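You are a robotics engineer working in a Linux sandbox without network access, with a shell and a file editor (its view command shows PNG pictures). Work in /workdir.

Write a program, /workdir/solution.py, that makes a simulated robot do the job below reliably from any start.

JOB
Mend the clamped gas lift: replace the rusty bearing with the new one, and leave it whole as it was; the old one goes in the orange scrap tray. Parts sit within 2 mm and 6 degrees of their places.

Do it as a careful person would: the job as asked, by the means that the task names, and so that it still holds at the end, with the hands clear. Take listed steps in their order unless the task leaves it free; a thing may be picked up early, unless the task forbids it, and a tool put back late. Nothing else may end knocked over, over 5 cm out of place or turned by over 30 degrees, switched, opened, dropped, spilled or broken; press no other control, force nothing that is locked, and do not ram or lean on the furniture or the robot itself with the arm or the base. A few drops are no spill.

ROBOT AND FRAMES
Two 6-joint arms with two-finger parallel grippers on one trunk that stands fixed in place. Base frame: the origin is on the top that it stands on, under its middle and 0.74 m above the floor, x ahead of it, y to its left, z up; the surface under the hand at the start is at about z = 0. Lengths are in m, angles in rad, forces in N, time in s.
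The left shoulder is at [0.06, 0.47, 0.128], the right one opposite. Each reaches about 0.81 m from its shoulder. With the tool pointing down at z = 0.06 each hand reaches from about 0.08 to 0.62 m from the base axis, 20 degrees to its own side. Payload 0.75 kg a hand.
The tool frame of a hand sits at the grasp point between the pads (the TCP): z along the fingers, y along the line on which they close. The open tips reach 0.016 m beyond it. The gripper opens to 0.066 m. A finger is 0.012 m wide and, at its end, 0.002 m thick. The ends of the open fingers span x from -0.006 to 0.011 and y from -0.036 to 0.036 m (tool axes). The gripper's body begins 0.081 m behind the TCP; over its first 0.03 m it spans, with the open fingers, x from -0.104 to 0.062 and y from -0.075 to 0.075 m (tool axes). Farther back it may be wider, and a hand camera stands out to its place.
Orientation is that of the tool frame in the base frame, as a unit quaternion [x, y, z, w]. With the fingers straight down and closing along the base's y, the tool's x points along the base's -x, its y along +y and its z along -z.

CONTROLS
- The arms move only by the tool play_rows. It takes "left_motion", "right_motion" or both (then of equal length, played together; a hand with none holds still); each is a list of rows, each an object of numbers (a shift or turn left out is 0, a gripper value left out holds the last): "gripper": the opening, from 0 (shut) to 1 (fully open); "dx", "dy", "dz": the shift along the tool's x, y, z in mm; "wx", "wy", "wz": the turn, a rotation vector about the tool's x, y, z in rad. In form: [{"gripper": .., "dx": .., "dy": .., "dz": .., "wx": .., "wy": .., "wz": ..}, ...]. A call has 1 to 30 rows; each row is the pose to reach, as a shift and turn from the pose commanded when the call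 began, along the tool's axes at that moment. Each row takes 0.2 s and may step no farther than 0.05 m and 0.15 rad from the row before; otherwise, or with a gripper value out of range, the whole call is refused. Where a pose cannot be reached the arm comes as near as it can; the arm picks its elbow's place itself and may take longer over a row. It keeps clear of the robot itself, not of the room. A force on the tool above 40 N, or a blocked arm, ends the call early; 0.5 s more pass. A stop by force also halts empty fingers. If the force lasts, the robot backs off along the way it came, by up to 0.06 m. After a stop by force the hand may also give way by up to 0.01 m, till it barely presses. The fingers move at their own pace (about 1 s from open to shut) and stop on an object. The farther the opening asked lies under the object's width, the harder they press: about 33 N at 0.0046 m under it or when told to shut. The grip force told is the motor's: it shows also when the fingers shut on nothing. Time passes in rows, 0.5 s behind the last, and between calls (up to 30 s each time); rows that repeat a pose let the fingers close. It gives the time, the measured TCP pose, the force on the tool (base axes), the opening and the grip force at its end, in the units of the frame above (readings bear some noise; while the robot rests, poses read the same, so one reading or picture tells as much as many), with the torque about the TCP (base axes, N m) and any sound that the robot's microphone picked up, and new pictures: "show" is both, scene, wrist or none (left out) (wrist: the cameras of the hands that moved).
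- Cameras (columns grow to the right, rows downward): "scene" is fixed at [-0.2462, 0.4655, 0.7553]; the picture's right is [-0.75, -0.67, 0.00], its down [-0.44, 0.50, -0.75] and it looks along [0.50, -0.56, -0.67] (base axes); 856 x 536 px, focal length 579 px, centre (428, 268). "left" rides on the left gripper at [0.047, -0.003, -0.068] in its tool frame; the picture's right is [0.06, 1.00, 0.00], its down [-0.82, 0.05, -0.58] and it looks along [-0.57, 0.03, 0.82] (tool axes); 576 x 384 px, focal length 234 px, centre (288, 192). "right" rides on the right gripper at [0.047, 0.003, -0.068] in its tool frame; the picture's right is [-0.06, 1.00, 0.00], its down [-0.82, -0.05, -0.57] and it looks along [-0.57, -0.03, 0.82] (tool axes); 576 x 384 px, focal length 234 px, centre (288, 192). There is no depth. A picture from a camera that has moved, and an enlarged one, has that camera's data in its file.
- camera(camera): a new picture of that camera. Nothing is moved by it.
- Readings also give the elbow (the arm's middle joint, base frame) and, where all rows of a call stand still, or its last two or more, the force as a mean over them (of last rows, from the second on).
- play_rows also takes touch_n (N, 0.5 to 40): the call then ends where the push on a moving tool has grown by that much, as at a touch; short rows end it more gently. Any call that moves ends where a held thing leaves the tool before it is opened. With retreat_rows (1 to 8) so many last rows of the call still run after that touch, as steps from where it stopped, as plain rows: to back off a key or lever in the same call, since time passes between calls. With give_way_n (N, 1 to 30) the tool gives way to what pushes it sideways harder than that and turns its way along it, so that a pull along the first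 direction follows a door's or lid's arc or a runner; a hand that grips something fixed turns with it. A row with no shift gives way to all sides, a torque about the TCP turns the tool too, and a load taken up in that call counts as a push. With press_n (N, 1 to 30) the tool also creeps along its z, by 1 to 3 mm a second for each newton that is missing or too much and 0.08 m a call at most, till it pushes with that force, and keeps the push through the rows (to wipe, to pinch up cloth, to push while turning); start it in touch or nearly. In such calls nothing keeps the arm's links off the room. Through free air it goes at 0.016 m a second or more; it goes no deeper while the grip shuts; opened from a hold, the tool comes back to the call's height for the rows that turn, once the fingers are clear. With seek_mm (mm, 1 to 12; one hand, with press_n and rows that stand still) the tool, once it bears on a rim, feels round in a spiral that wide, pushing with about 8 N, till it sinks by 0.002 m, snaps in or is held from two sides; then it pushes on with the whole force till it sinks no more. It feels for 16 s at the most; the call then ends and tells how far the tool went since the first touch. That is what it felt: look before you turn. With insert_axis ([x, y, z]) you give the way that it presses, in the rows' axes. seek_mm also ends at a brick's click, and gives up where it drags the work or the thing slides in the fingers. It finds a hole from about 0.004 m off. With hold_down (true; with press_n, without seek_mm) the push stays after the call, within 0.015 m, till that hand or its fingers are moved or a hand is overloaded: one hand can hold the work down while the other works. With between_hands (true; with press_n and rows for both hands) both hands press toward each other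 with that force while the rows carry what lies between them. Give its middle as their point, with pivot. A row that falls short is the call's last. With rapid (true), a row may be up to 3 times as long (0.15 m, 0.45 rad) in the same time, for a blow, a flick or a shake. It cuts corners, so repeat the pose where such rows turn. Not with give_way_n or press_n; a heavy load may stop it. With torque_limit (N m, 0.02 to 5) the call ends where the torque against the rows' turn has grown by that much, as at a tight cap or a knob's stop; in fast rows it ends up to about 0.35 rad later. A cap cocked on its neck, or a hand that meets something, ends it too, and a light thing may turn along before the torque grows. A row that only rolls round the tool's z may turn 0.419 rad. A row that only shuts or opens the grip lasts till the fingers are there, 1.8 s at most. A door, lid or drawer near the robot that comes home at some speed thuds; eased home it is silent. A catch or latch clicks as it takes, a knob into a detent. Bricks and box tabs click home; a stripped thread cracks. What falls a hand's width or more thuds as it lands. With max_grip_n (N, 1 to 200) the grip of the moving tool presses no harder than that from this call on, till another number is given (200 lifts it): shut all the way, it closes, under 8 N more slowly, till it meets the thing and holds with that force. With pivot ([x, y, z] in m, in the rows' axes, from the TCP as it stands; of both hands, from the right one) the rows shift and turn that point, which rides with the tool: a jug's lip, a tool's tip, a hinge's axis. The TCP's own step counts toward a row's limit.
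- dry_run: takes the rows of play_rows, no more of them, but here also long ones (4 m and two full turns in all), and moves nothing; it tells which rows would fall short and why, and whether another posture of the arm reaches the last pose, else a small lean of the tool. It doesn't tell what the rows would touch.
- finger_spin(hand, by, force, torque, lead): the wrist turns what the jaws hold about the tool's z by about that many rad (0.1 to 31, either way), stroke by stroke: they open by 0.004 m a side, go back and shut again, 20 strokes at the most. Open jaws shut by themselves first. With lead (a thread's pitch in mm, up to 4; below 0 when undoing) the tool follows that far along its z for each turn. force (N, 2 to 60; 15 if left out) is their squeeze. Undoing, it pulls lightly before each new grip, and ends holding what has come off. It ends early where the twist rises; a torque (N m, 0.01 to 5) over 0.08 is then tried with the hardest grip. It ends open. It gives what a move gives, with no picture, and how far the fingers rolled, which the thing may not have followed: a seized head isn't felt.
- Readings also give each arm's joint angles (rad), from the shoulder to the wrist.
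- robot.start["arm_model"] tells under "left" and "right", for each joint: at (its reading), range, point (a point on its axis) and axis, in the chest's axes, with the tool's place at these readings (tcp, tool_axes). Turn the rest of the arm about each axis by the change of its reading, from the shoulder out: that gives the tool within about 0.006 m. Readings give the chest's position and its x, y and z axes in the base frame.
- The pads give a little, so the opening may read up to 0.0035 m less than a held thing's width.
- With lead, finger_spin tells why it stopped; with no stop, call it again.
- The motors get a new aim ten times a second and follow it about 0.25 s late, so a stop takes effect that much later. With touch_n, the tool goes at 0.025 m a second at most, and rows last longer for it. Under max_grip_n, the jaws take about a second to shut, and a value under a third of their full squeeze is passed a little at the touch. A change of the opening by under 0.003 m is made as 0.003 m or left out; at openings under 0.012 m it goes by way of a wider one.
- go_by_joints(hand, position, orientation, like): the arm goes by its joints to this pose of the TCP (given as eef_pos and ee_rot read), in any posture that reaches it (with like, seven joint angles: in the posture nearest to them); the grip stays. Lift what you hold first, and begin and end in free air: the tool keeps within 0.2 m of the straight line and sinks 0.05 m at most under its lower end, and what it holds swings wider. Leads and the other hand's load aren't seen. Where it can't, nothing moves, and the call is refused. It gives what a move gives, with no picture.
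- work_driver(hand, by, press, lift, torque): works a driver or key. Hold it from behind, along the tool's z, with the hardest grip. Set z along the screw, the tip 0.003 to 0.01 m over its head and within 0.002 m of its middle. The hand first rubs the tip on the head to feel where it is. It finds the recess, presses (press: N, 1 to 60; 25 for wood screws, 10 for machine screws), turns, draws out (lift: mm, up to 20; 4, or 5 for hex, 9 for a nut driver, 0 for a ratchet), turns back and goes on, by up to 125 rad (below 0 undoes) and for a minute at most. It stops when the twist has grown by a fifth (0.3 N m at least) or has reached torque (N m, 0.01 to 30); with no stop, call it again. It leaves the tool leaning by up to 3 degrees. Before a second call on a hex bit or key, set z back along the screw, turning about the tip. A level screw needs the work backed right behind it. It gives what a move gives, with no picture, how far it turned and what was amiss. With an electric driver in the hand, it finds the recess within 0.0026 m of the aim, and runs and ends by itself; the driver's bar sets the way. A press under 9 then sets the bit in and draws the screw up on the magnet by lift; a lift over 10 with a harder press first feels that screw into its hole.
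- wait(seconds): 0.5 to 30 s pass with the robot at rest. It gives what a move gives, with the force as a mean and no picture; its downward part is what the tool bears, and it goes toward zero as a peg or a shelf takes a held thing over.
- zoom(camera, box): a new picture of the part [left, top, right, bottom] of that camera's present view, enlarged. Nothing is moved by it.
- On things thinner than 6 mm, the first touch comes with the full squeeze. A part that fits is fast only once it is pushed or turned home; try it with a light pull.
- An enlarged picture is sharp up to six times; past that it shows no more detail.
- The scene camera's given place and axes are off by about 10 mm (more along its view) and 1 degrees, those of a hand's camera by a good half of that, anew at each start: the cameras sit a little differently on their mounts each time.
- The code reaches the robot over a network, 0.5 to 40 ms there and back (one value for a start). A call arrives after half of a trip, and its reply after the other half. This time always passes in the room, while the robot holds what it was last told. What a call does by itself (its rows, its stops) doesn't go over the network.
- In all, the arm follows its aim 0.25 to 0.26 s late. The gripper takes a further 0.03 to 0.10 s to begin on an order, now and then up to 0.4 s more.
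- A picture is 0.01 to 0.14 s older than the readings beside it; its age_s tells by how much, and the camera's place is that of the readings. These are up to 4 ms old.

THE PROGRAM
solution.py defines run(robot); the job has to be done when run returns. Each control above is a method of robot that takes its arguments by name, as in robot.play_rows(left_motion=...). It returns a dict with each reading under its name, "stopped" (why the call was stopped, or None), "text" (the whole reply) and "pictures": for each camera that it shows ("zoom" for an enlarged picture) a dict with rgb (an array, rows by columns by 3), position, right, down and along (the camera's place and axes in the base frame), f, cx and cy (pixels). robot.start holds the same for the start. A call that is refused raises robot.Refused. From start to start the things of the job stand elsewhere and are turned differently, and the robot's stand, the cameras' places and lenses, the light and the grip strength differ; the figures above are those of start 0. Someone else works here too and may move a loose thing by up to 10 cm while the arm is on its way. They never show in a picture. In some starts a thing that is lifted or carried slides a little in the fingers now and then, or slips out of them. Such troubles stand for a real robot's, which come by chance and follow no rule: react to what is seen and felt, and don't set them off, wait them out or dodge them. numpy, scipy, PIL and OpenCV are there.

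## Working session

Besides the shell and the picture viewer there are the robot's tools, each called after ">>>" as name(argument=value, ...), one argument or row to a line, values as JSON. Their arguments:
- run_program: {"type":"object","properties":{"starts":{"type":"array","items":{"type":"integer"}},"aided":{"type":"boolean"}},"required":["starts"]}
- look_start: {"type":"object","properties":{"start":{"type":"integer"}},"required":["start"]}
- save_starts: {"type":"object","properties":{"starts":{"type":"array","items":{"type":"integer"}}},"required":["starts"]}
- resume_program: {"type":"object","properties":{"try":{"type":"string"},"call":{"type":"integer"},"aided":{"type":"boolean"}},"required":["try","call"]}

Start 0 reads:
t: 0.0
left_eef_pos: [0.3003, 0.1878, 0.3649]
left_ee_rot: [0.001, 1.0, 0.005, -0.004]
left_ft_force: [0.1, 0.1, -0.1]
left_torque: [0.01, 0.02, 0.01]
left_grip_width: 0.0659
left_grip_force: 0.0
left_joint angles: [0.866, 0.192, 0.0, 0.841, 0.0, 2.122, 0.862]
left_elbow: [0.135, 0.3819, 0.4111]
right_eef_pos: [0.3002, -0.4698, 0.3254]
right_ee_rot: [0.001, 1.0, 0.0, -0.005]
right_ft_force: [0.5, -0.6, -0.5]
right_torque: [-0.03, 0.02, -0.02]
right_grip_width: 0.0659
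right_grip_force: 0.0
right_joint angles: [0.002, -0.333, 0.0, 1.587, 0.0, 1.902, 0.002]
right_elbow: [0.0181, -0.47, 0.4309]
chest position: [-0.0002, 0.0, 0.1283]
chest axes: [[1.0, 0.0, 0.0], [0.0, 1.0, 0.0], [0.0, 0.0, 1.0]]
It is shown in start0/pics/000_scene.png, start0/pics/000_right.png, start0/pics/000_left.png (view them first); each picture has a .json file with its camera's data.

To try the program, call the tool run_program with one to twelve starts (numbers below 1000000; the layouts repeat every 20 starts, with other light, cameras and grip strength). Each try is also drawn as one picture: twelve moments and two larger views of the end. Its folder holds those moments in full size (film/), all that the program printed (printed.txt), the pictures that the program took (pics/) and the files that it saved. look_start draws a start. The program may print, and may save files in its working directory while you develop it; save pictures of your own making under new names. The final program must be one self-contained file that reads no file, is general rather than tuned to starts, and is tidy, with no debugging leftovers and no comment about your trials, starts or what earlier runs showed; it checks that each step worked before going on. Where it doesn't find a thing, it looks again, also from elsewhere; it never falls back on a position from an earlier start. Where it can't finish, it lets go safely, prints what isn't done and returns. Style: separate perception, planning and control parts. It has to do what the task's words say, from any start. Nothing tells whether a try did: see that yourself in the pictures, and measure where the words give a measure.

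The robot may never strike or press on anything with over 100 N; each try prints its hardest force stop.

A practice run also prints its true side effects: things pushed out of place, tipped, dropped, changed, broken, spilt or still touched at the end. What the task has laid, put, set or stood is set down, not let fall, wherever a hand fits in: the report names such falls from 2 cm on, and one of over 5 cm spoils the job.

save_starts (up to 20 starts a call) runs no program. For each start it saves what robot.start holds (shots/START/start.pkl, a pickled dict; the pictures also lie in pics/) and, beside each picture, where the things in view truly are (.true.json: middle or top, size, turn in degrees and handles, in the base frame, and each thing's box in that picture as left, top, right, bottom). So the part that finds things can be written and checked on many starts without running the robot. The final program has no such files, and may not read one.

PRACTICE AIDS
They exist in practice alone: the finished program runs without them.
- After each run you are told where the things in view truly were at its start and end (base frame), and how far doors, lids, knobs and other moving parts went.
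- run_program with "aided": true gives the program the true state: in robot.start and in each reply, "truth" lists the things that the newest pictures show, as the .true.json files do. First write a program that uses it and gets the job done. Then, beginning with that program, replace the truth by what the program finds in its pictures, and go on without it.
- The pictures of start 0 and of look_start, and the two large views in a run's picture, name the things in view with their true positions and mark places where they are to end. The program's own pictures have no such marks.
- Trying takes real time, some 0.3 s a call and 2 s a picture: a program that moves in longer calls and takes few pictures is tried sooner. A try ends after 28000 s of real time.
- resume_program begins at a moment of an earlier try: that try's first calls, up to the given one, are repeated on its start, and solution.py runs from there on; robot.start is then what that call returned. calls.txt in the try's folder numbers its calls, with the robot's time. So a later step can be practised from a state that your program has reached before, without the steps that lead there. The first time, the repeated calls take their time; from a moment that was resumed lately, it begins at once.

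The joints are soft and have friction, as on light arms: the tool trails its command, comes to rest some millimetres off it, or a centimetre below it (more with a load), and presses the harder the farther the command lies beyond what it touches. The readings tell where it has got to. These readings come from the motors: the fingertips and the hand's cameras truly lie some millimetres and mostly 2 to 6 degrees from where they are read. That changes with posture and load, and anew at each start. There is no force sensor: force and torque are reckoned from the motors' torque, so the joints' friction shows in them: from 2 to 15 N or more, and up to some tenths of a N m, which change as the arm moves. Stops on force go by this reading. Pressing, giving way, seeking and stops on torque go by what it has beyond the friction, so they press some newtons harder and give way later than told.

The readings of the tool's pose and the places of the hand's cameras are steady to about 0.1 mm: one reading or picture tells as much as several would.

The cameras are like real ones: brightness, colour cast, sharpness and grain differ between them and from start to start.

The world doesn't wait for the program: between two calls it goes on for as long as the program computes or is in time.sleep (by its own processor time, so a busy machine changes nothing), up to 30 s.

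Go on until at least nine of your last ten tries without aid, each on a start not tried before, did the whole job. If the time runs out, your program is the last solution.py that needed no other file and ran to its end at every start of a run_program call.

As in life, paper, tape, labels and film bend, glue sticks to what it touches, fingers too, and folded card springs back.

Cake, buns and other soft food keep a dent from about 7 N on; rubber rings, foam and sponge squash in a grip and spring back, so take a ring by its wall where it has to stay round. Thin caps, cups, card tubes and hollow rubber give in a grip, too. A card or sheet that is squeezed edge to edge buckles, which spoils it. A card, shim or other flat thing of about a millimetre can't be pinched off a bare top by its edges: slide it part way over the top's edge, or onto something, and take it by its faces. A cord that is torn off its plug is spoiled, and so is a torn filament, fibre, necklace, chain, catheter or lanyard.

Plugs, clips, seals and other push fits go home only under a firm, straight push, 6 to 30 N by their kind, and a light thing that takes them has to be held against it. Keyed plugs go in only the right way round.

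```bash
cd /workdir; ls -laR . | head -50; cat start0/pics/*.json; nproc; free -g; python3 -V
```

```text
.:
total 16
drwxr-xr-x  4 agent agent 4096 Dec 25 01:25 .
drwxr-xr-x 22 root  root  4096 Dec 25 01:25 ..
drwxr-xr-x  2 agent agent 4096 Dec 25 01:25 pics
drwxr-xr-x  3 agent agent 4096 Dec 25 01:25 start0

./pics:
total 8
drwxr-xr-x 2 agent agent 4096 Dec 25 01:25 .
drwxr-xr-x 4 agent agent 4096 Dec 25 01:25 ..

./start0:
total 12
drwxr-xr-x 3 agent agent 4096 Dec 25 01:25 .
drwxr-xr-x 4 agent agent 4096 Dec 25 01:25 ..
drwxr-xr-x 2 agent agent 4096 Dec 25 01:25 pics

./start0/pics:
total 1116
drwxr-xr-x 2 agent agent   4096 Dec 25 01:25 .
drwxr-xr-x 3 agent agent   4096 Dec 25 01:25 ..
-rw-r--r-- 1 agent agent    197 Jan  1  1970 000_left.json
-rw-r--r-- 1 agent agent 262515 Jan  1  1970 000_left.png
-rw-r--r-- 1 agent agent    201 Jan  1  1970 000_right.json
-rw-r--r-- 1 agent agent 293221 Jan  1  1970 000_right.png
-rw-r--r-- 1 agent agent    199 Jan  1  1970 000_scene.json
-rw-r--r-- 1 agent agent 559963 Jan  1  1970 000_scene.png
{"position": [0.2539, 0.1839, 0.4342], "right": [-0.058, 0.9983, 0.0103], "down": [0.8217, 0.0418, 0.5683], "along": [0.5669, 0.0415, -0.8227], "f": 233.9, "cx": 288.0, "cy": 192.0, "age_s": 0.034}{"position": [0.2541, -0.4671, 0.3938], "right": [0.0608, 0.9981, -0.0024], "down": [0.8233, -0.0488, 0.5656], "along": [0.5644, -0.0363, -0.8246], "f": 233.9, "cx": 288.0, "cy": 192.0, "age_s": 0.053}{"position": [-0.2462, 0.4655, 0.7553], "right": [-0.7466, -0.6653, 0.0], "down": [-0.4429, 0.4971, -0.7462], "along": [0.4964, -0.5571, -0.6657], "f": 578.7, "cx": 428.0, "cy": 268.0, "age_s": 0.04}2
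               total        used        free      shared  buff/cache   available
Mem:               3           0           3           0           0           3
Swap:              0           0           0
Python 3.13.15
```

View /workdir/start0/pics/000_scene.png

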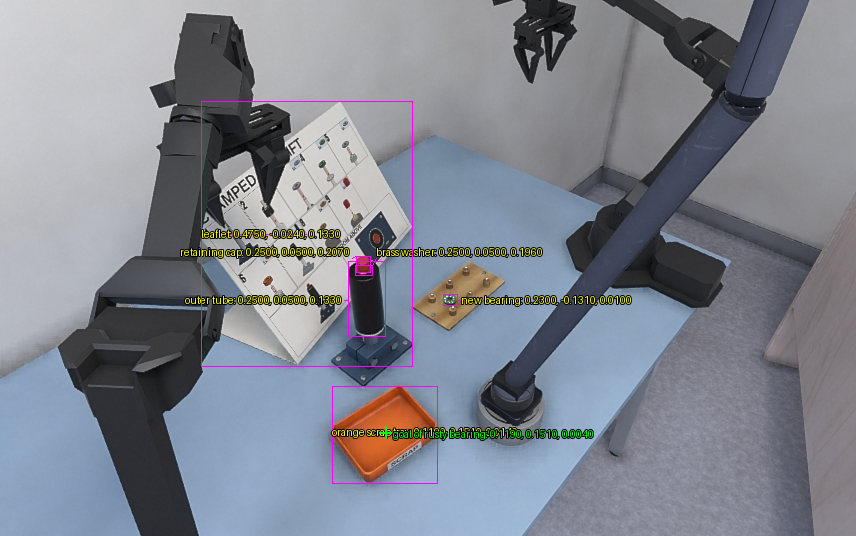

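View /workdir/start0/pics/000_right.png

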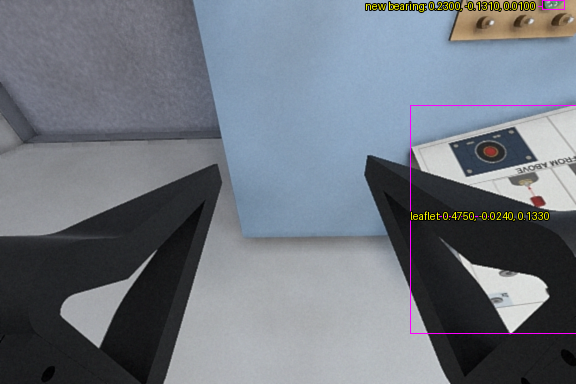

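View /workdir/start0/pics/000_left.png

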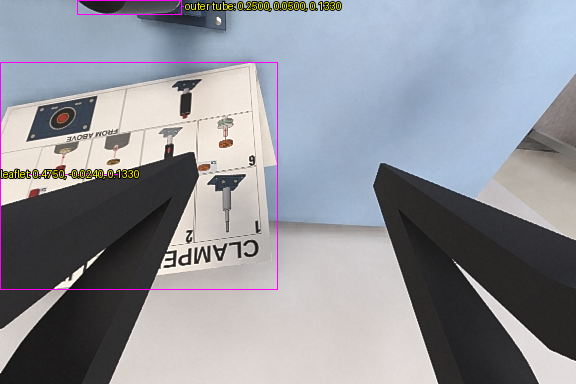

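>>> save_starts(
  starts=[0,1,2,3,4,5,6,7,8,9,10,11,12,13,14,15,16,17,18,19],
)

```text
shots/0: start.pkl, pics/000_scene.true.json, pics/000_right.true.json, pics/000_left.true.json
shots/1: start.pkl, pics/000_scene.true.json, pics/000_right.true.json, pics/000_left.true.json
shots/2: start.pkl, pics/000_scene.true.json, pics/000_right.true.json, pics/000_left.true.json
shots/3: start.pkl, pics/000_scene.true.json, pics/000_right.true.json, pics/000_left.true.json
shots/4: start.pkl, pics/000_scene.true.json, pics/000_right.true.json, pics/000_left.true.json
shots/5: start.pkl, pics/000_scene.true.json, pics/000_right.true.json, pics/000_left.true.json
shots/6: start.pkl, pics/000_scene.true.json, pics/000_right.true.json, pics/000_left.true.json
shots/7: start.pkl, pics/000_scene.true.json, pics/000_right.true.json, pics/000_left.true.json
shots/8: start.pkl, pics/000_scene.true.json, pics/000_right.true.json, pics/000_left.true.json
shots/9: start.pkl, pics/000_scene.true.json, pics/000_right.true.json, pics/000_left.true.json
shots/10: start.pkl, pics/000_scene.true.json, pics/000_right.true.json, pics/000_left.true.json
shots/11: start.pkl, pics/000_scene.true.json, pics/000_right.true.json, pics/000_left.true.json
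shots/12: start.pkl, pics/000_scene.true.json, pics/000_right.true.json, pics/000_left.true.json
shots/13: start.pkl, pics/000_scene.true.json, pics/000_right.true.json, pics/000_left.true.json
shots/14: start.pkl, pics/000_scene.true.json, pics/000_right.true.json, pics/000_left.true.json
shots/15: start.pkl, pics/000_scene.true.json, pics/000_right.true.json, pics/000_left.true.json
shots/16: start.pkl, pics/000_scene.true.json, pics/000_right.true.json, pics/000_left.true.json
shots/17: start.pkl, pics/000_scene.true.json, pics/000_right.true.json, pics/000_left.true.json
shots/18: start.pkl, pics/000_scene.true.json, pics/000_right.true.json, pics/000_left.true.json
shots/19: start.pkl, pics/000_scene.true.json, pics/000_right.true.json, pics/000_left.true.json
```

```bash
cd /workdir; ls -R shots/0; cat shots/0/pics/*.true.json; python3 -c "
import pickle
s=pickle.load(open('shots/0/start.pkl','rb'))
for k,v in s.items():
    if k=='pictures':
        for c,p in v.items(): print(c,{a:(b if a!='rgb' else b.shape) for a,b in p.items()})
    else: print(k,repr(v))
"
```

```text
shots/0:
pics
start.pkl

shots/0/pics:
000_left.json
000_left.png
000_left.true.json
000_right.json
000_right.png
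000_right.true.json
000_scene.json
000_scene.png
000_scene.true.json
{"time_s": 0.0, "things": [{"name": "new bearing", "centre": [0.23, -0.131, 0.01], "size": [0.026, 0.025, 0.007], "yaw": -106.0, "tilt": 0, "foot_top_z": [0.006, 0.013]}, {"name": "outer tube", "centre": [0.25, 0.05, 0.133], "size": [0.05, 0.049, 0.121], "yaw": -90.0, "tilt": 0, "foot_top_z": [0.073, 0.194], "box": [77, 0, 181, 14]}, {"name": "brass washer", "centre": [0.25, 0.05, 0.196], "size": [0.024, 0.024, 0.004], "yaw": -90.0, "tilt": 0, "foot_top_z": [0.194, 0.198]}, {"name": "retaining cap", "centre": [0.25, 0.05, 0.207], "size": [0.019, 0.018, 0.016], "yaw": -90.0, "tilt": 0, "foot_top_z": [0.199, 0.215]}, {"name": "orange scrap tray", "top": [0.119, 0.151, 0.004], "size": [0.116, 0.086], "yaw": -100.0}, {"name": "leaflet", "centre": [0.475, -0.024, 0.133], "size": [0.42, 0.193, 0.265], "yaw": -74.0, "tilt": 0, "foot_top_z": [0.0, 0.265], "box": [0, 62, 277, 289]}, {"name": "orange scrap tray", "centre": [0.119, 0.151, 0.014], "size": [0.13, 0.1, 0.028], "yaw": -100.0, "tilt": 0, "foot_top_z": [0.0, 0.028]}]}{"time_s": 0.0, "things": [{"name": "new bearing", "centre": [0.23, -0.131, 0.01], "size": [0.026, 0.025, 0.007], "yaw": -106.0, "tilt": 0, "foot_top_z": [0.006, 0.013], "box": [542, 0, 564, 9]}, {"name": "outer tube", "centre": [0.25, 0.05, 0.133], "size": [0.05, 0.049, 0.121], "yaw": -90.0, "tilt": 0, "foot_top_z": [0.073, 0.194]}, {"name": "brass washer", "centre": [0.25, 0.05, 0.196], "size": [0.024, 0.024, 0.004], "yaw": -90.0, "tilt": 0, "foot_top_z": [0.194, 0.198]}, {"name": "retaining cap", "centre": [0.25, 0.05, 0.207], "size": [0.019, 0.018, 0.016], "yaw": -90.0, "tilt": 0, "foot_top_z": [0.199, 0.215]}, {"name": "orange scrap tray", "top": [0.119, 0.151, 0.004], "size": [0.116,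 0.086], "yaw": -100.0}, {"name": "leaflet", "centre": [0.475, -0.024, 0.133], "size": [0.42, 0.193, 0.265], "yaw": -74.0, "tilt": 0, "foot_top_z": [0.0, 0.265], "box": [410, 105, 576, 333]}, {"name": "orange scrap tray", "centre": [0.119, 0.151, 0.014], "size": [0.13, 0.1, 0.028], "yaw": -100.0, "tilt": 0, "foot_top_z": [0.0, 0.028]}]}{"time_s": 0.0, "things": [{"name": "new bearing", "centre": [0.23, -0.131, 0.01], "size": [0.026, 0.025, 0.007], "yaw": -106.0, "tilt": 0, "foot_top_z": [0.006, 0.013], "box": [443, 294, 457, 305]}, {"name": "outer tube", "centre": [0.25, 0.05, 0.133], "size": [0.05, 0.049, 0.121], "yaw": -90.0, "tilt": 0, "foot_top_z": [0.073, 0.194], "box": [348, 261, 385, 336]}, {"name": "brass washer", "centre": [0.25, 0.05, 0.196], "size": [0.024, 0.024, 0.004], "yaw": -90.0, "tilt": 0, "foot_top_z": [0.194, 0.198], "box": [355, 265, 372, 275]}, {"name": "retaining cap", "centre": [0.25, 0.05, 0.207], "size": [0.019, 0.018, 0.016], "yaw": -90.0, "tilt": 0, "foot_top_z": [0.199, 0.215], "box": [356, 256, 370, 272]}, {"name": "orange scrap tray", "top": [0.119, 0.151, 0.004], "size": [0.116, 0.086], "yaw": -100.0}, {"name": "leaflet", "centre": [0.475, -0.024, 0.133], "size": [0.42, 0.193, 0.265], "yaw": -74.0, "tilt": 0, "foot_top_z": [0.0, 0.265], "box": [201, 101, 412, 366]}, {"name": "orange scrap tray", "centre": [0.119, 0.151, 0.014], "size": [0.13, 0.1, 0.028], "yaw": -100.0, "tilt": 0, "foot_top_z": [0.0, 0.028], "box": [332, 386, 437, 483]}]}stopped None
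text 't: 0.0\nleft_eef_pos: [0.3003, 0.1878, 0.3649]\nleft_ee_rot: [0.001, 1.0, 0.005, -0.004]\nleft_ft_force: [0.1, 0.1, -0.1]\nleft_torque: [0.01, 0.02, 0.01]\nleft_grip_width: 0.0659\nleft_grip_force: 0.0\nleft_joint angles: [0.866, 0.192, 0.0, 0.841, 0.0, 2.122, 0.862]\nleft_elbow: [0.135, 0.3819, 0.4111]\nright_eef_pos: [0.3002, -0.4698, 0.3254]\nright_ee_rot: [0.001, 1.0, 0.0, -0.005]\nright_ft_force: [0.5, -0.6, -0.5]\nright_torque: [-0.03, 0.02, -0.02]\nright_grip_width: 0.0659\nright_grip_force: 0.0\nright_joint angles: [0.002, -0.333, 0.0, 1.587, 0.0, 1.902, 0.002]\nright_elbow: [0.0181, -0.47, 0.4309]\nchest position: [-0.0002, 0.0, 0.1283]\nchest axes: [[1.0, 0.0, 0.0], [0.0, 1.0, 0.0], [0.0, 0.0, 1.0]]'
t 0.0
left_eef_pos [0.3003, 0.1878, 0.3649]
left_ee_rot [0.001, 1.0, 0.005, -0.004]
left_ft_force [0.1, 0.1, -0.1]
left_torque [0.01, 0.02, 0.01]
left_grip_width 0.0659
left_grip_force 0.0
left_joint angles [0.866, 0.192, 0.0, 0.841, 0.0, 2.122, 0.862]
left_elbow [0.135, 0.3819, 0.4111]
right_eef_pos [0.3002, -0.4698, 0.3254]
right_ee_rot [0.001, 1.0, 0.0, -0.005]
right_ft_force [0.5, -0.6, -0.5]
right_torque [-0.03, 0.02, -0.02]
right_grip_width 0.0659
right_grip_force 0.0
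right_joint angles [0.002, -0.333, 0.0, 1.587, 0.0, 1.902, 0.002]
right_elbow [0.0181, -0.47, 0.4309]
chest position [-0.0002, 0.0, 0.1283]
chest axes [[1.0, 0.0, 0.0], [0.0, 1.0, 0.0], [0.0, 0.0, 1.0]]
scene {'position': array([-0.2462,  0.4655,  0.7553]), 'right': array([-0.7466, -0.6653,  0.    ]), 'down': array([-0.4429,  0.4971, -0.7462]), 'along': array([ 0.4964, -0.5571, -0.6657]), 'f': 578.7, 'cx': 428.0, 'cy': 268.0, 'age_s': 0.04, 'rgb': (536, 856, 3)}
right {'position': array([ 0.2541, -0.4671,  0.3938]), 'right': array([ 0.0608,  0.9981, -0.0024]), 'down': array([ 0.8233, -0.0488,  0.5656]), 'along': array([ 0.5644, -0.0363, -0.8246]), 'f': 233.9, 'cx': 288.0, 'cy': 192.0, 'age_s': 0.053, 'rgb': (384, 576, 3)}
left {'position': array([0.2539, 0.1839, 0.4342]), 'right': array([-0.058 ,  0.9983,  0.0103]), 'down': array([0.8217, 0.0418, 0.5683]), 'along': array([ 0.5669,  0.0415, -0.8227]), 'f': 233.9, 'cx': 288.0, 'cy': 192.0, 'age_s': 0.034, 'rgb': (384, 576, 3)}
arm_model {'left': {'at': [0.86568, 0.19164, 0.0, 0.84195, -0.00017, 2.1218, 0.86289], 'range': [[-3.05433, 3.05433], [-1.81514, 1.22173], [0.0, 0.0], [0.03491, 3.10669], [-3.05433, 3.05433], [-1.8326, 2.19911], [-3.05433, 3.05433]], 'point': [[0.06, 0.47, -0.048], [0.06, 0.47, 0.0], [0.06, 0.47, 0.0], [0.1349, 0.382, 0.2832], [0.2463, 0.2511, 0.3856], [0.302, 0.1857, 0.4367], [0.3011, 0.1868, 0.332]], 'axis': [[0.0, 0.0, -1.0], [0.7615, 0.6482, 0.0], [0.0, 0.0, 0.0], [0.7615, 0.6482, 0.0], [-0.5569, 0.6542, -0.5118], [0.7614, 0.6483, 0.0002], [0.0088, -0.0106, 0.9999]], 'slides': [False, False, False, False, False, False, False], 'tcp': [0.3003, 0.1878, 0.237], 'tool_axes': [[-1.0, 0.0017, 0.008], [0.0018, 0.9999, 0.0106], [-0.008, 0.0106, -0.9999]]}, 'right': {'at': [0.0014, -0.33406, 0.0, 1.58581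, -0.0007, 1.90154, 0.00175], 'range': [[-3.05433, 3.05433], [-1.81514, 1.22173], [0.0, 0.0], [0.03491, 3.10669], [-3.05433, 3.05433], [-1.8326, 2.19911], [-3.05433, 3.05433]], 'point': [[0.06, -0.47, -0.048], [0.06, -0.47, 0.0], [0.06, -0.47, 0.0], [0.0179, -0.4701, 0.303], [0.2078, -0.4698, 0.3657], [0.3027, -0.4697, 0.3971], [0.3015, -0.4697, 0.2923]], 'axis': [[0.0, 0.0, 1.0], [-0.0014, 1.0, 0.0], [0.0, 0.0, 0.0], [-0.0014, 1.0, 0.0], [0.9495, 0.0014, 0.3137], [-0.0012, 1.0, -0.0006], [-0.0117, -0.0006, -0.9999]], 'slides': [False, False, False, False, False, False, False], 'tcp': [0.3005, -0.4698, 0.1974], 'tool_axes': [[-0.9999, 0.0013, 0.0109], [0.0012, 1.0, -0.0007], [-0.0109, -0.0006, -0.9999]]}}
```

```bash
cd /workdir; python3 -c "
import json,pickle
for i in range(20):
    t=json.load(open(f'shots/{i}/pics/000_scene.true.json'))
    s=pickle.load(open(f'shots/{i}/start.pkl','rb'))
    print(i, s['left_eef_pos'], s['right_eef_pos'], s['chest position'], s['pictures']['scene']['position'], s['pictures']['scene']['f'], s['pictures']['left']['f'], s['pictures']['right']['f'])
    for th in t['things']:
        print('    ',th['name'],th.get('centre',th.get('top')),th['size'],th['yaw'],th.get('foot_top_z'),'box' in th)
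"
python3 -c "
from PIL import Image
import numpy as np
for k in range(2):
  ims=[Image.open(f'/workdir/shots/{i}/pics/000_scene.png').convert('RGB').resize((642,402)) for i in range(k*10,k*10+10)]
  W=Image.new('RGB',(642*3,402*4))
  for i,m in enumerate(ims): W.paste(m,((i%3)*642,(i//3)*402))
  W.save(f'/tmp/m{k}.png')
"
```

```text
0 [0.3003, 0.1878, 0.3649] [0.3002, -0.4698, 0.3254] [-0.0002, 0.0, 0.1283] [-0.2462  0.4655  0.7553] 578.7 233.9 233.9
     new bearing [0.23, -0.131, 0.01] [0.026, 0.025, 0.007] -106.0 [0.006, 0.013] True
     outer tube [0.25, 0.05, 0.133] [0.05, 0.049, 0.121] -90.0 [0.073, 0.194] True
     brass washer [0.25, 0.05, 0.196] [0.024, 0.024, 0.004] -90.0 [0.194, 0.198] True
     retaining cap [0.25, 0.05, 0.207] [0.019, 0.018, 0.016] -90.0 [0.199, 0.215] True
     orange scrap tray [0.119, 0.151, 0.004] [0.116, 0.086] -100.0 None False
     leaflet [0.475, -0.024, 0.133] [0.42, 0.193, 0.265] -74.0 [0.0, 0.265] True
     orange scrap tray [0.119, 0.151, 0.014] [0.13, 0.1, 0.028] -100.0 [0.0, 0.028] True
1 [0.3011, 0.4697, 0.3611] [0.2978, -0.2939, 0.3656] [-0.0001, -0.0, 0.1282] [-0.2393  0.3242  0.9501] 717.8 233.9 233.9
     new bearing [0.284, -0.262, 0.01] [0.026, 0.025, 0.007] -87.0 [0.006, 0.013] True
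     outer tube [0.3, -0.1, 0.133] [0.05, 0.049, 0.121] -90.0 [0.073, 0.194] True
     brass washer [0.3, -0.1, 0.196] [0.024, 0.024, 0.004] -90.0 [0.194, 0.198] True
     retaining cap [0.3, -0.1, 0.207] [0.019, 0.018, 0.016] -90.0 [0.199, 0.215] True
     orange scrap tray [0.225, 0.099, 0.004] [0.116, 0.086] -59.0 None False
     leaflet [0.552, -0.043, 0.133] [0.42, 0.193, 0.265] -72.0 [0.0, 0.265] True
2 [0.3006, 0.4697, 0.325] [0.3006, -0.4704, 0.3252] [0.0001, 0.0, 0.1279] [-0.2291 -0.5562  0.8738] 728.3 233.9 233.9
     new bearing [0.205, -0.21, 0.022] [0.026, 0.025, 0.007] -90.0 [0.018, 0.025] True
     outer tube [0.25, -0.05, 0.133] [0.05, 0.049, 0.121] -90.0 [0.073, 0.194] True
     brass washer [0.25, -0.05, 0.196] [0.024, 0.024, 0.004] -90.0 [0.194, 0.198] True
     retaining cap [0.25, -0.05, 0.207] [0.019, 0.018, 0.016] -90.0 [0.199, 0.215] True
     orange scrap tray [0.203, 0.181, 0.004] [0.116, 0.086] -62.0 None False
     orange scrap tray [0.203, 0.181, 0.014] [0.13, 0.1, 0.028] -62.0 [0.0, 0.028] True
3 [0.3005, 0.4709, 0.3248] [0.3008, -0.4699, 0.3251] [-0.0001, 0.0001, 0.1279] [-0.0965 -0.5165  0.9224] 730.6 233.9 233.9
     new bearing [0.287, -0.206, 0.015] [0.026, 0.025, 0.007] -99.0 [0.006, 0.025] True
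     outer tube [0.3, 0.0, 0.133] [0.05, 0.049, 0.121] -90.0 [0.073, 0.194] True
     brass washer [0.3, 0.0, 0.196] [0.024, 0.024, 0.004] -90.0 [0.194, 0.198] True
     retaining cap [0.3, 0.0, 0.207] [0.019, 0.018, 0.016] -90.0 [0.199, 0.215] True
     orange scrap tray [0.316, 0.17, 0.004] [0.116, 0.086] -65.0 None False
     orange scrap tray [0.316, 0.17, 0.014] [0.13, 0.1, 0.028] -65.0 [0.0, 0.028] True
4 [0.3011, 0.4696, 0.3619] [0.2671, -0.2327, 0.3658] [-0.0, -0.0, 0.1282] [-0.2386  0.4988  0.8843] 729.7 233.9 233.9
     new bearing [0.255, -0.21, 0.022] [0.026, 0.025, 0.007] -90.0 [0.018, 0.025] True
     outer tube [0.3, -0.05, 0.133] [0.05, 0.049, 0.121] -90.0 [0.073, 0.194] True
     brass washer [0.3, -0.05, 0.196] [0.024, 0.024, 0.004] -90.0 [0.194, 0.198] True
     retaining cap [0.3, -0.05, 0.207] [0.019, 0.018, 0.016] -90.0 [0.199, 0.215] True
     orange scrap tray [0.184, 0.046, 0.004] [0.116, 0.086] -64.0 None False
5 [0.3007, 0.47, 0.36] [0.3001, -0.1872, 0.3649] [0.0001, 0.0001, 0.1281] [-0.3424  0.406   0.8576] 657.4 233.9 233.9
     new bearing [0.29, -0.227, 0.01] [0.026, 0.025, 0.007] -79.0 [0.006, 0.013] True
     outer tube [0.3, -0.05, 0.133] [0.05, 0.049, 0.121] -90.0 [0.073, 0.194] True
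     brass washer [0.3, -0.05, 0.196] [0.024, 0.024, 0.004] -90.0 [0.194, 0.198] True
     retaining cap [0.3, -0.05, 0.207] [0.019, 0.018, 0.016] -90.0 [0.199, 0.215] True
     orange scrap tray [0.198, 0.138, 0.004] [0.116, 0.086] -59.0 None False
     leaflet [0.522, -0.037, 0.133] [0.42, 0.193, 0.265] -73.0 [0.0, 0.265] True
6 [0.2999, 0.1881, 0.3654] [0.3005, -0.47, 0.3251] [-0.0001, 0.0001, 0.128] [-0.28   -0.5988  0.7629] 736.3 233.9 233.9
     new bearing [0.283, -0.155, 0.01] [0.026, 0.025, 0.007] -91.0 [0.006, 0.013] True
     outer tube [0.3, 0.0, 0.133] [0.05, 0.049, 0.121] -90.0 [0.073, 0.194] True
     brass washer [0.3, 0.0, 0.196] [0.024, 0.024, 0.004] -90.0 [0.194, 0.198] True
     retaining cap [0.3, 0.0, 0.207] [0.019, 0.018, 0.016] -90.0 [0.199, 0.215] True
     orange scrap tray [0.285, 0.257, 0.004] [0.116, 0.086] -117.0 None False
     orange scrap tray [0.285, 0.257, 0.014] [0.13, 0.1, 0.028] -117.0 [0.0, 0.028] True
     leaflet [0.55, 0.12, 0.133] [0.42, 0.193, 0.265] -102.0 [0.0, 0.265] True
7 [0.3009, 0.4696, 0.3621] [0.2385, -0.3446, 0.3666] [0.0, 0.0, 0.1279] [-0.4454 -0.3867  0.7299] 733.4 233.9 233.9
     new bearing [0.229, -0.306, 0.01] [0.026, 0.025, 0.007] -103.0 [0.006, 0.013] True
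     outer tube [0.25, -0.1, 0.133] [0.05, 0.049, 0.121] -90.0 [0.073, 0.194] True
     brass washer [0.25, -0.1, 0.196] [0.024, 0.024, 0.004] -90.0 [0.194, 0.198] True
     retaining cap [0.25, -0.1, 0.207] [0.019, 0.018, 0.016] -90.0 [0.199, 0.215] True
     orange scrap tray [0.203, 0.033, 0.004] [0.116, 0.086] -97.0 None False
8 [0.3009, 0.4698, 0.3619] [0.3032, -0.2883, 0.3655] [0.0001, 0.0001, 0.1281] [ 0.0207 -0.5938  0.858 ] 630.9 233.9 233.9
     new bearing [0.228, -0.312, 0.01] [0.026, 0.025, 0.007] -87.0 [0.006, 0.013] False
     outer tube [0.25, -0.1, 0.133] [0.05, 0.049, 0.121] -90.0 [0.073, 0.194] True
     brass washer [0.25, -0.1, 0.196] [0.024, 0.024, 0.004] -90.0 [0.194, 0.198] True
     retaining cap [0.25, -0.1, 0.207] [0.019, 0.018, 0.016] -90.0 [0.199, 0.215] True
     orange scrap tray [0.279, 0.156, 0.004] [0.116, 0.086] -102.0 None False
     leaflet [0.5, -0.134, 0.133] [0.42, 0.193, 0.265] -81.0 [0.0, 0.265] True
9 [0.3013, 0.4696, 0.3603] [0.2852, -0.3061, 0.3656] [-0.0001, 0.0, 0.128] [-0.4823 -0.5654  0.4028] 667.0 233.9 233.9
     new bearing [0.207, -0.285, 0.01] [0.026, 0.025, 0.007] -85.0 [0.006, 0.013] True
     outer tube [0.25, -0.1, 0.133] [0.05, 0.049, 0.121] -90.0 [0.073, 0.194] True
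     brass washer [0.25, -0.1, 0.196] [0.024, 0.024, 0.004] -90.0 [0.194, 0.198] True
     retaining cap [0.25, -0.1, 0.207] [0.019, 0.018, 0.016] -90.0 [0.199, 0.215] True
     orange scrap tray [0.202, 0.073, 0.004] [0.116, 0.086] -118.0 None False
     leaflet [0.427, -0.147, 0.133] [0.42, 0.193, 0.265] -88.0 [0.0, 0.265] True
10 [0.3003, 0.4698, 0.3247] [0.3005, -0.4697, 0.3248] [-0.0, 0.0001, 0.128] [-0.3463 -0.4596  0.7587] 736.3 233.9 233.9
     new bearing [0.273, -0.175, 0.01] [0.026, 0.025, 0.007] -72.0 [0.006, 0.013] True
     outer tube [0.3, 0.0, 0.133] [0.05, 0.049, 0.121] -90.0 [0.073, 0.194] True
     brass washer [0.3, 0.0, 0.196] [0.024, 0.024, 0.004] -90.0 [0.194, 0.198] True
     retaining cap [0.3, 0.0, 0.207] [0.019, 0.018, 0.016] -90.0 [0.199, 0.215] True
     orange scrap tray [0.271, 0.154, 0.004] [0.116, 0.086] -123.0 None False
     orange scrap tray [0.271, 0.154, 0.014] [0.13, 0.1, 0.028] -123.0 [0.0, 0.028] True
11 [0.3012, 0.4697, 0.3614] [0.309, -0.2828, 0.3658] [-0.0, 0.0002, 0.1278] [-0.1728 -0.5668  0.7989] 662.6 233.9 233.9
     new bearing [0.284, -0.3, 0.01] [0.026, 0.025, 0.007] -84.0 [0.006, 0.013] False
     outer tube [0.3, -0.1, 0.133] [0.05, 0.049, 0.121] -90.0 [0.073, 0.194] True
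     brass washer [0.3, -0.1, 0.196] [0.024, 0.024, 0.004] -90.0 [0.194, 0.198] True
     retaining cap [0.3, -0.1, 0.207] [0.019, 0.018, 0.016] -90.0 [0.199, 0.215] True
     orange scrap tray [0.158, 0.138, 0.004] [0.116, 0.086] -105.0 None False
     leaflet [0.546, -0.022, 0.133] [0.42, 0.193, 0.265] -90.0 [0.0, 0.265] True
12 [0.3011, 0.4697, 0.3594] [0.2586, -0.1277, 0.3645] [0.0001, -0.0, 0.128] [-0.0879  0.026   0.6408] 441.8 233.9 233.9
     new bearing [0.256, -0.184, 0.01] [0.026, 0.025, 0.007] -95.0 [0.006, 0.013] True
     outer tube [0.3, 0.0, 0.133] [0.05, 0.049, 0.121] -90.0 [0.073, 0.194] True
     brass washer [0.3, 0.0, 0.196] [0.024, 0.024, 0.004] -90.0 [0.194, 0.198] True
     retaining cap [0.3, 0.0, 0.207] [0.019, 0.018, 0.016] -90.0 [0.199, 0.215] True
     orange scrap tray [0.216, 0.164, 0.004] [0.116, 0.086] -57.0 None False
     leaflet [0.482, -0.006, 0.133] [0.42, 0.193, 0.265] -81.0 [0.0, 0.265] True
13 [0.2653, 0.1181, 0.3643] [0.3006, -0.4703, 0.3253] [0.0, 0.0001, 0.128] [-0.0161 -0.6148  0.9301] 715.3 233.9 233.9
     new bearing [0.283, -0.2, 0.01] [0.026, 0.025, 0.007] -83.0 [0.006, 0.013] True
     outer tube [0.3, 0.0, 0.133] [0.05, 0.049, 0.121] -90.0 [0.073, 0.194] True
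     brass washer [0.3, 0.0, 0.196] [0.024, 0.024, 0.004] -90.0 [0.194, 0.198] True
     retaining cap [0.3, 0.0, 0.207] [0.019, 0.018, 0.016] -90.0 [0.199, 0.215] True
     orange scrap tray [0.29, 0.212, 0.004] [0.116, 0.086] -113.0 None False
     orange scrap tray [0.29, 0.212, 0.014] [0.13, 0.1, 0.028] -113.0 [0.0, 0.028] True
     leaflet [0.529, 0.119, 0.133] [0.42, 0.193, 0.265] -87.0 [0.0, 0.265] True
14 [0.3005, 0.47, 0.3255] [0.3007, -0.4696, 0.3251] [-0.0002, -0.0001, 0.1279] [-0.198  -0.6234  0.8409] 736.3 233.9 233.9
     new bearing [0.189, -0.174, 0.01] [0.026, 0.025, 0.007] -79.0 [0.006, 0.013] True
     outer tube [0.2, 0.0, 0.133] [0.05, 0.049, 0.121] -90.0 [0.073, 0.194] True
     brass washer [0.2, 0.0, 0.196] [0.024, 0.024, 0.004] -90.0 [0.194, 0.198] True
     retaining cap [0.2, 0.0, 0.207] [0.019, 0.018, 0.016] -90.0 [0.199, 0.215] True
     orange scrap tray [0.226, 0.132, 0.004] [0.116, 0.086] -103.0 None False
15 [0.3009, 0.4703, 0.3609] [0.2717, -0.2271, 0.3653] [0.0001, -0.0001, 0.128] [-0.1605 -0.2569  0.9568] 639.0 233.9 233.9
     new bearing [0.255, -0.26, 0.022] [0.026, 0.025, 0.007] -90.0 [0.018, 0.025] True
     outer tube [0.3, -0.1, 0.133] [0.05, 0.049, 0.121] -90.0 [0.073, 0.194] True
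     brass washer [0.3, -0.1, 0.196] [0.024, 0.024, 0.004] -90.0 [0.194, 0.198] True
     retaining cap [0.3, -0.1, 0.207] [0.019, 0.018, 0.016] -90.0 [0.199, 0.215] True
     orange scrap tray [0.213, 0.058, 0.004] [0.116, 0.086] -79.0 None False
     leaflet [0.523, -0.142, 0.133] [0.42, 0.193, 0.265] -108.0 [0.0, 0.265] True
16 [0.3012, 0.4697, 0.3607] [0.27, -0.2287, 0.3654] [0.0002, 0.0001, 0.1278] [-0.0761 -0.3776  0.9039] 736.3 233.9 233.9
     new bearing [0.27, -0.227, 0.01] [0.026, 0.025, 0.007] -72.0 [0.006, 0.013] True
     outer tube [0.3, -0.05, 0.133] [0.05, 0.049, 0.121] -90.0 [0.073, 0.194] True
     brass washer [0.3, -0.05, 0.196] [0.024, 0.024, 0.004] -90.0 [0.194, 0.198] True
     retaining cap [0.3, -0.05, 0.207] [0.019, 0.018, 0.016] -90.0 [0.199, 0.215] True
     orange scrap tray [0.224, 0.063, 0.004] [0.116, 0.086] -115.0 None False
17 [0.3003, 0.47, 0.3252] [0.3008, -0.4699, 0.3251] [-0.0001, 0.0001, 0.1279] [-0.1176  0.5003  1.0095] 712.3 233.9 233.9
     new bearing [0.283, -0.203, 0.01] [0.026, 0.025, 0.007] -98.0 [0.006, 0.013] True
     outer tube [0.3, 0.0, 0.133] [0.05, 0.049, 0.121] -90.0 [0.073, 0.194] True
     brass washer [0.3, 0.0, 0.196] [0.024, 0.024, 0.004] -90.0 [0.194, 0.198] True
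     retaining cap [0.3, 0.0, 0.207] [0.019, 0.018, 0.016] -90.0 [0.199, 0.215] True
     orange scrap tray [0.164, 0.195, 0.004] [0.116, 0.086] -86.0 None False
     orange scrap tray [0.164, 0.195, 0.014] [0.13, 0.1, 0.028] -86.0 [0.0, 0.028] True
18 [0.3003, 0.4697, 0.325] [0.3005, -0.4704, 0.325] [0.0, -0.0002, 0.1281] [-0.2558 -0.4255  0.9314] 736.3 233.9 233.9
     new bearing [0.255, -0.181, 0.01] [0.026, 0.025, 0.007] -82.0 [0.006, 0.013] True
     outer tube [0.3, 0.0, 0.133] [0.05, 0.049, 0.121] -90.0 [0.073, 0.194] True
     brass washer [0.3, 0.0, 0.196] [0.024, 0.024, 0.004] -90.0 [0.194, 0.198] True
     retaining cap [0.3, 0.0, 0.207] [0.019, 0.018, 0.016] -90.0 [0.199, 0.215] True
     orange scrap tray [0.176, 0.133, 0.004] [0.116, 0.086] -81.0 None False
19 [0.2601, 0.1264, 0.3645] [0.2597, -0.1258, 0.3643] [-0.0001, -0.0002, 0.1281] [0.0206 0.0846 1.0073] 730.3 233.9 233.9
     new bearing [0.285, -0.207, 0.01] [0.026, 0.025, 0.007] -99.0 [0.006, 0.013] True
     outer tube [0.3, 0.0, 0.133] [0.05, 0.049, 0.121] -90.0 [0.073, 0.194] True
     brass washer [0.3, 0.0, 0.196] [0.024, 0.024, 0.004] -90.0 [0.194, 0.198] True
     retaining cap [0.3, 0.0, 0.207] [0.019, 0.018, 0.016] -90.0 [0.199, 0.215] True
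     orange scrap tray [0.302, 0.194, 0.004] [0.116, 0.086] -64.0 None False
     orange scrap tray [0.302, 0.194, 0.014] [0.13, 0.1, 0.028] -64.0 [0.0, 0.028] True
     leaflet [0.576, 0.034, 0.133] [0.42, 0.193, 0.265] -96.0 [0.0, 0.265] True
```

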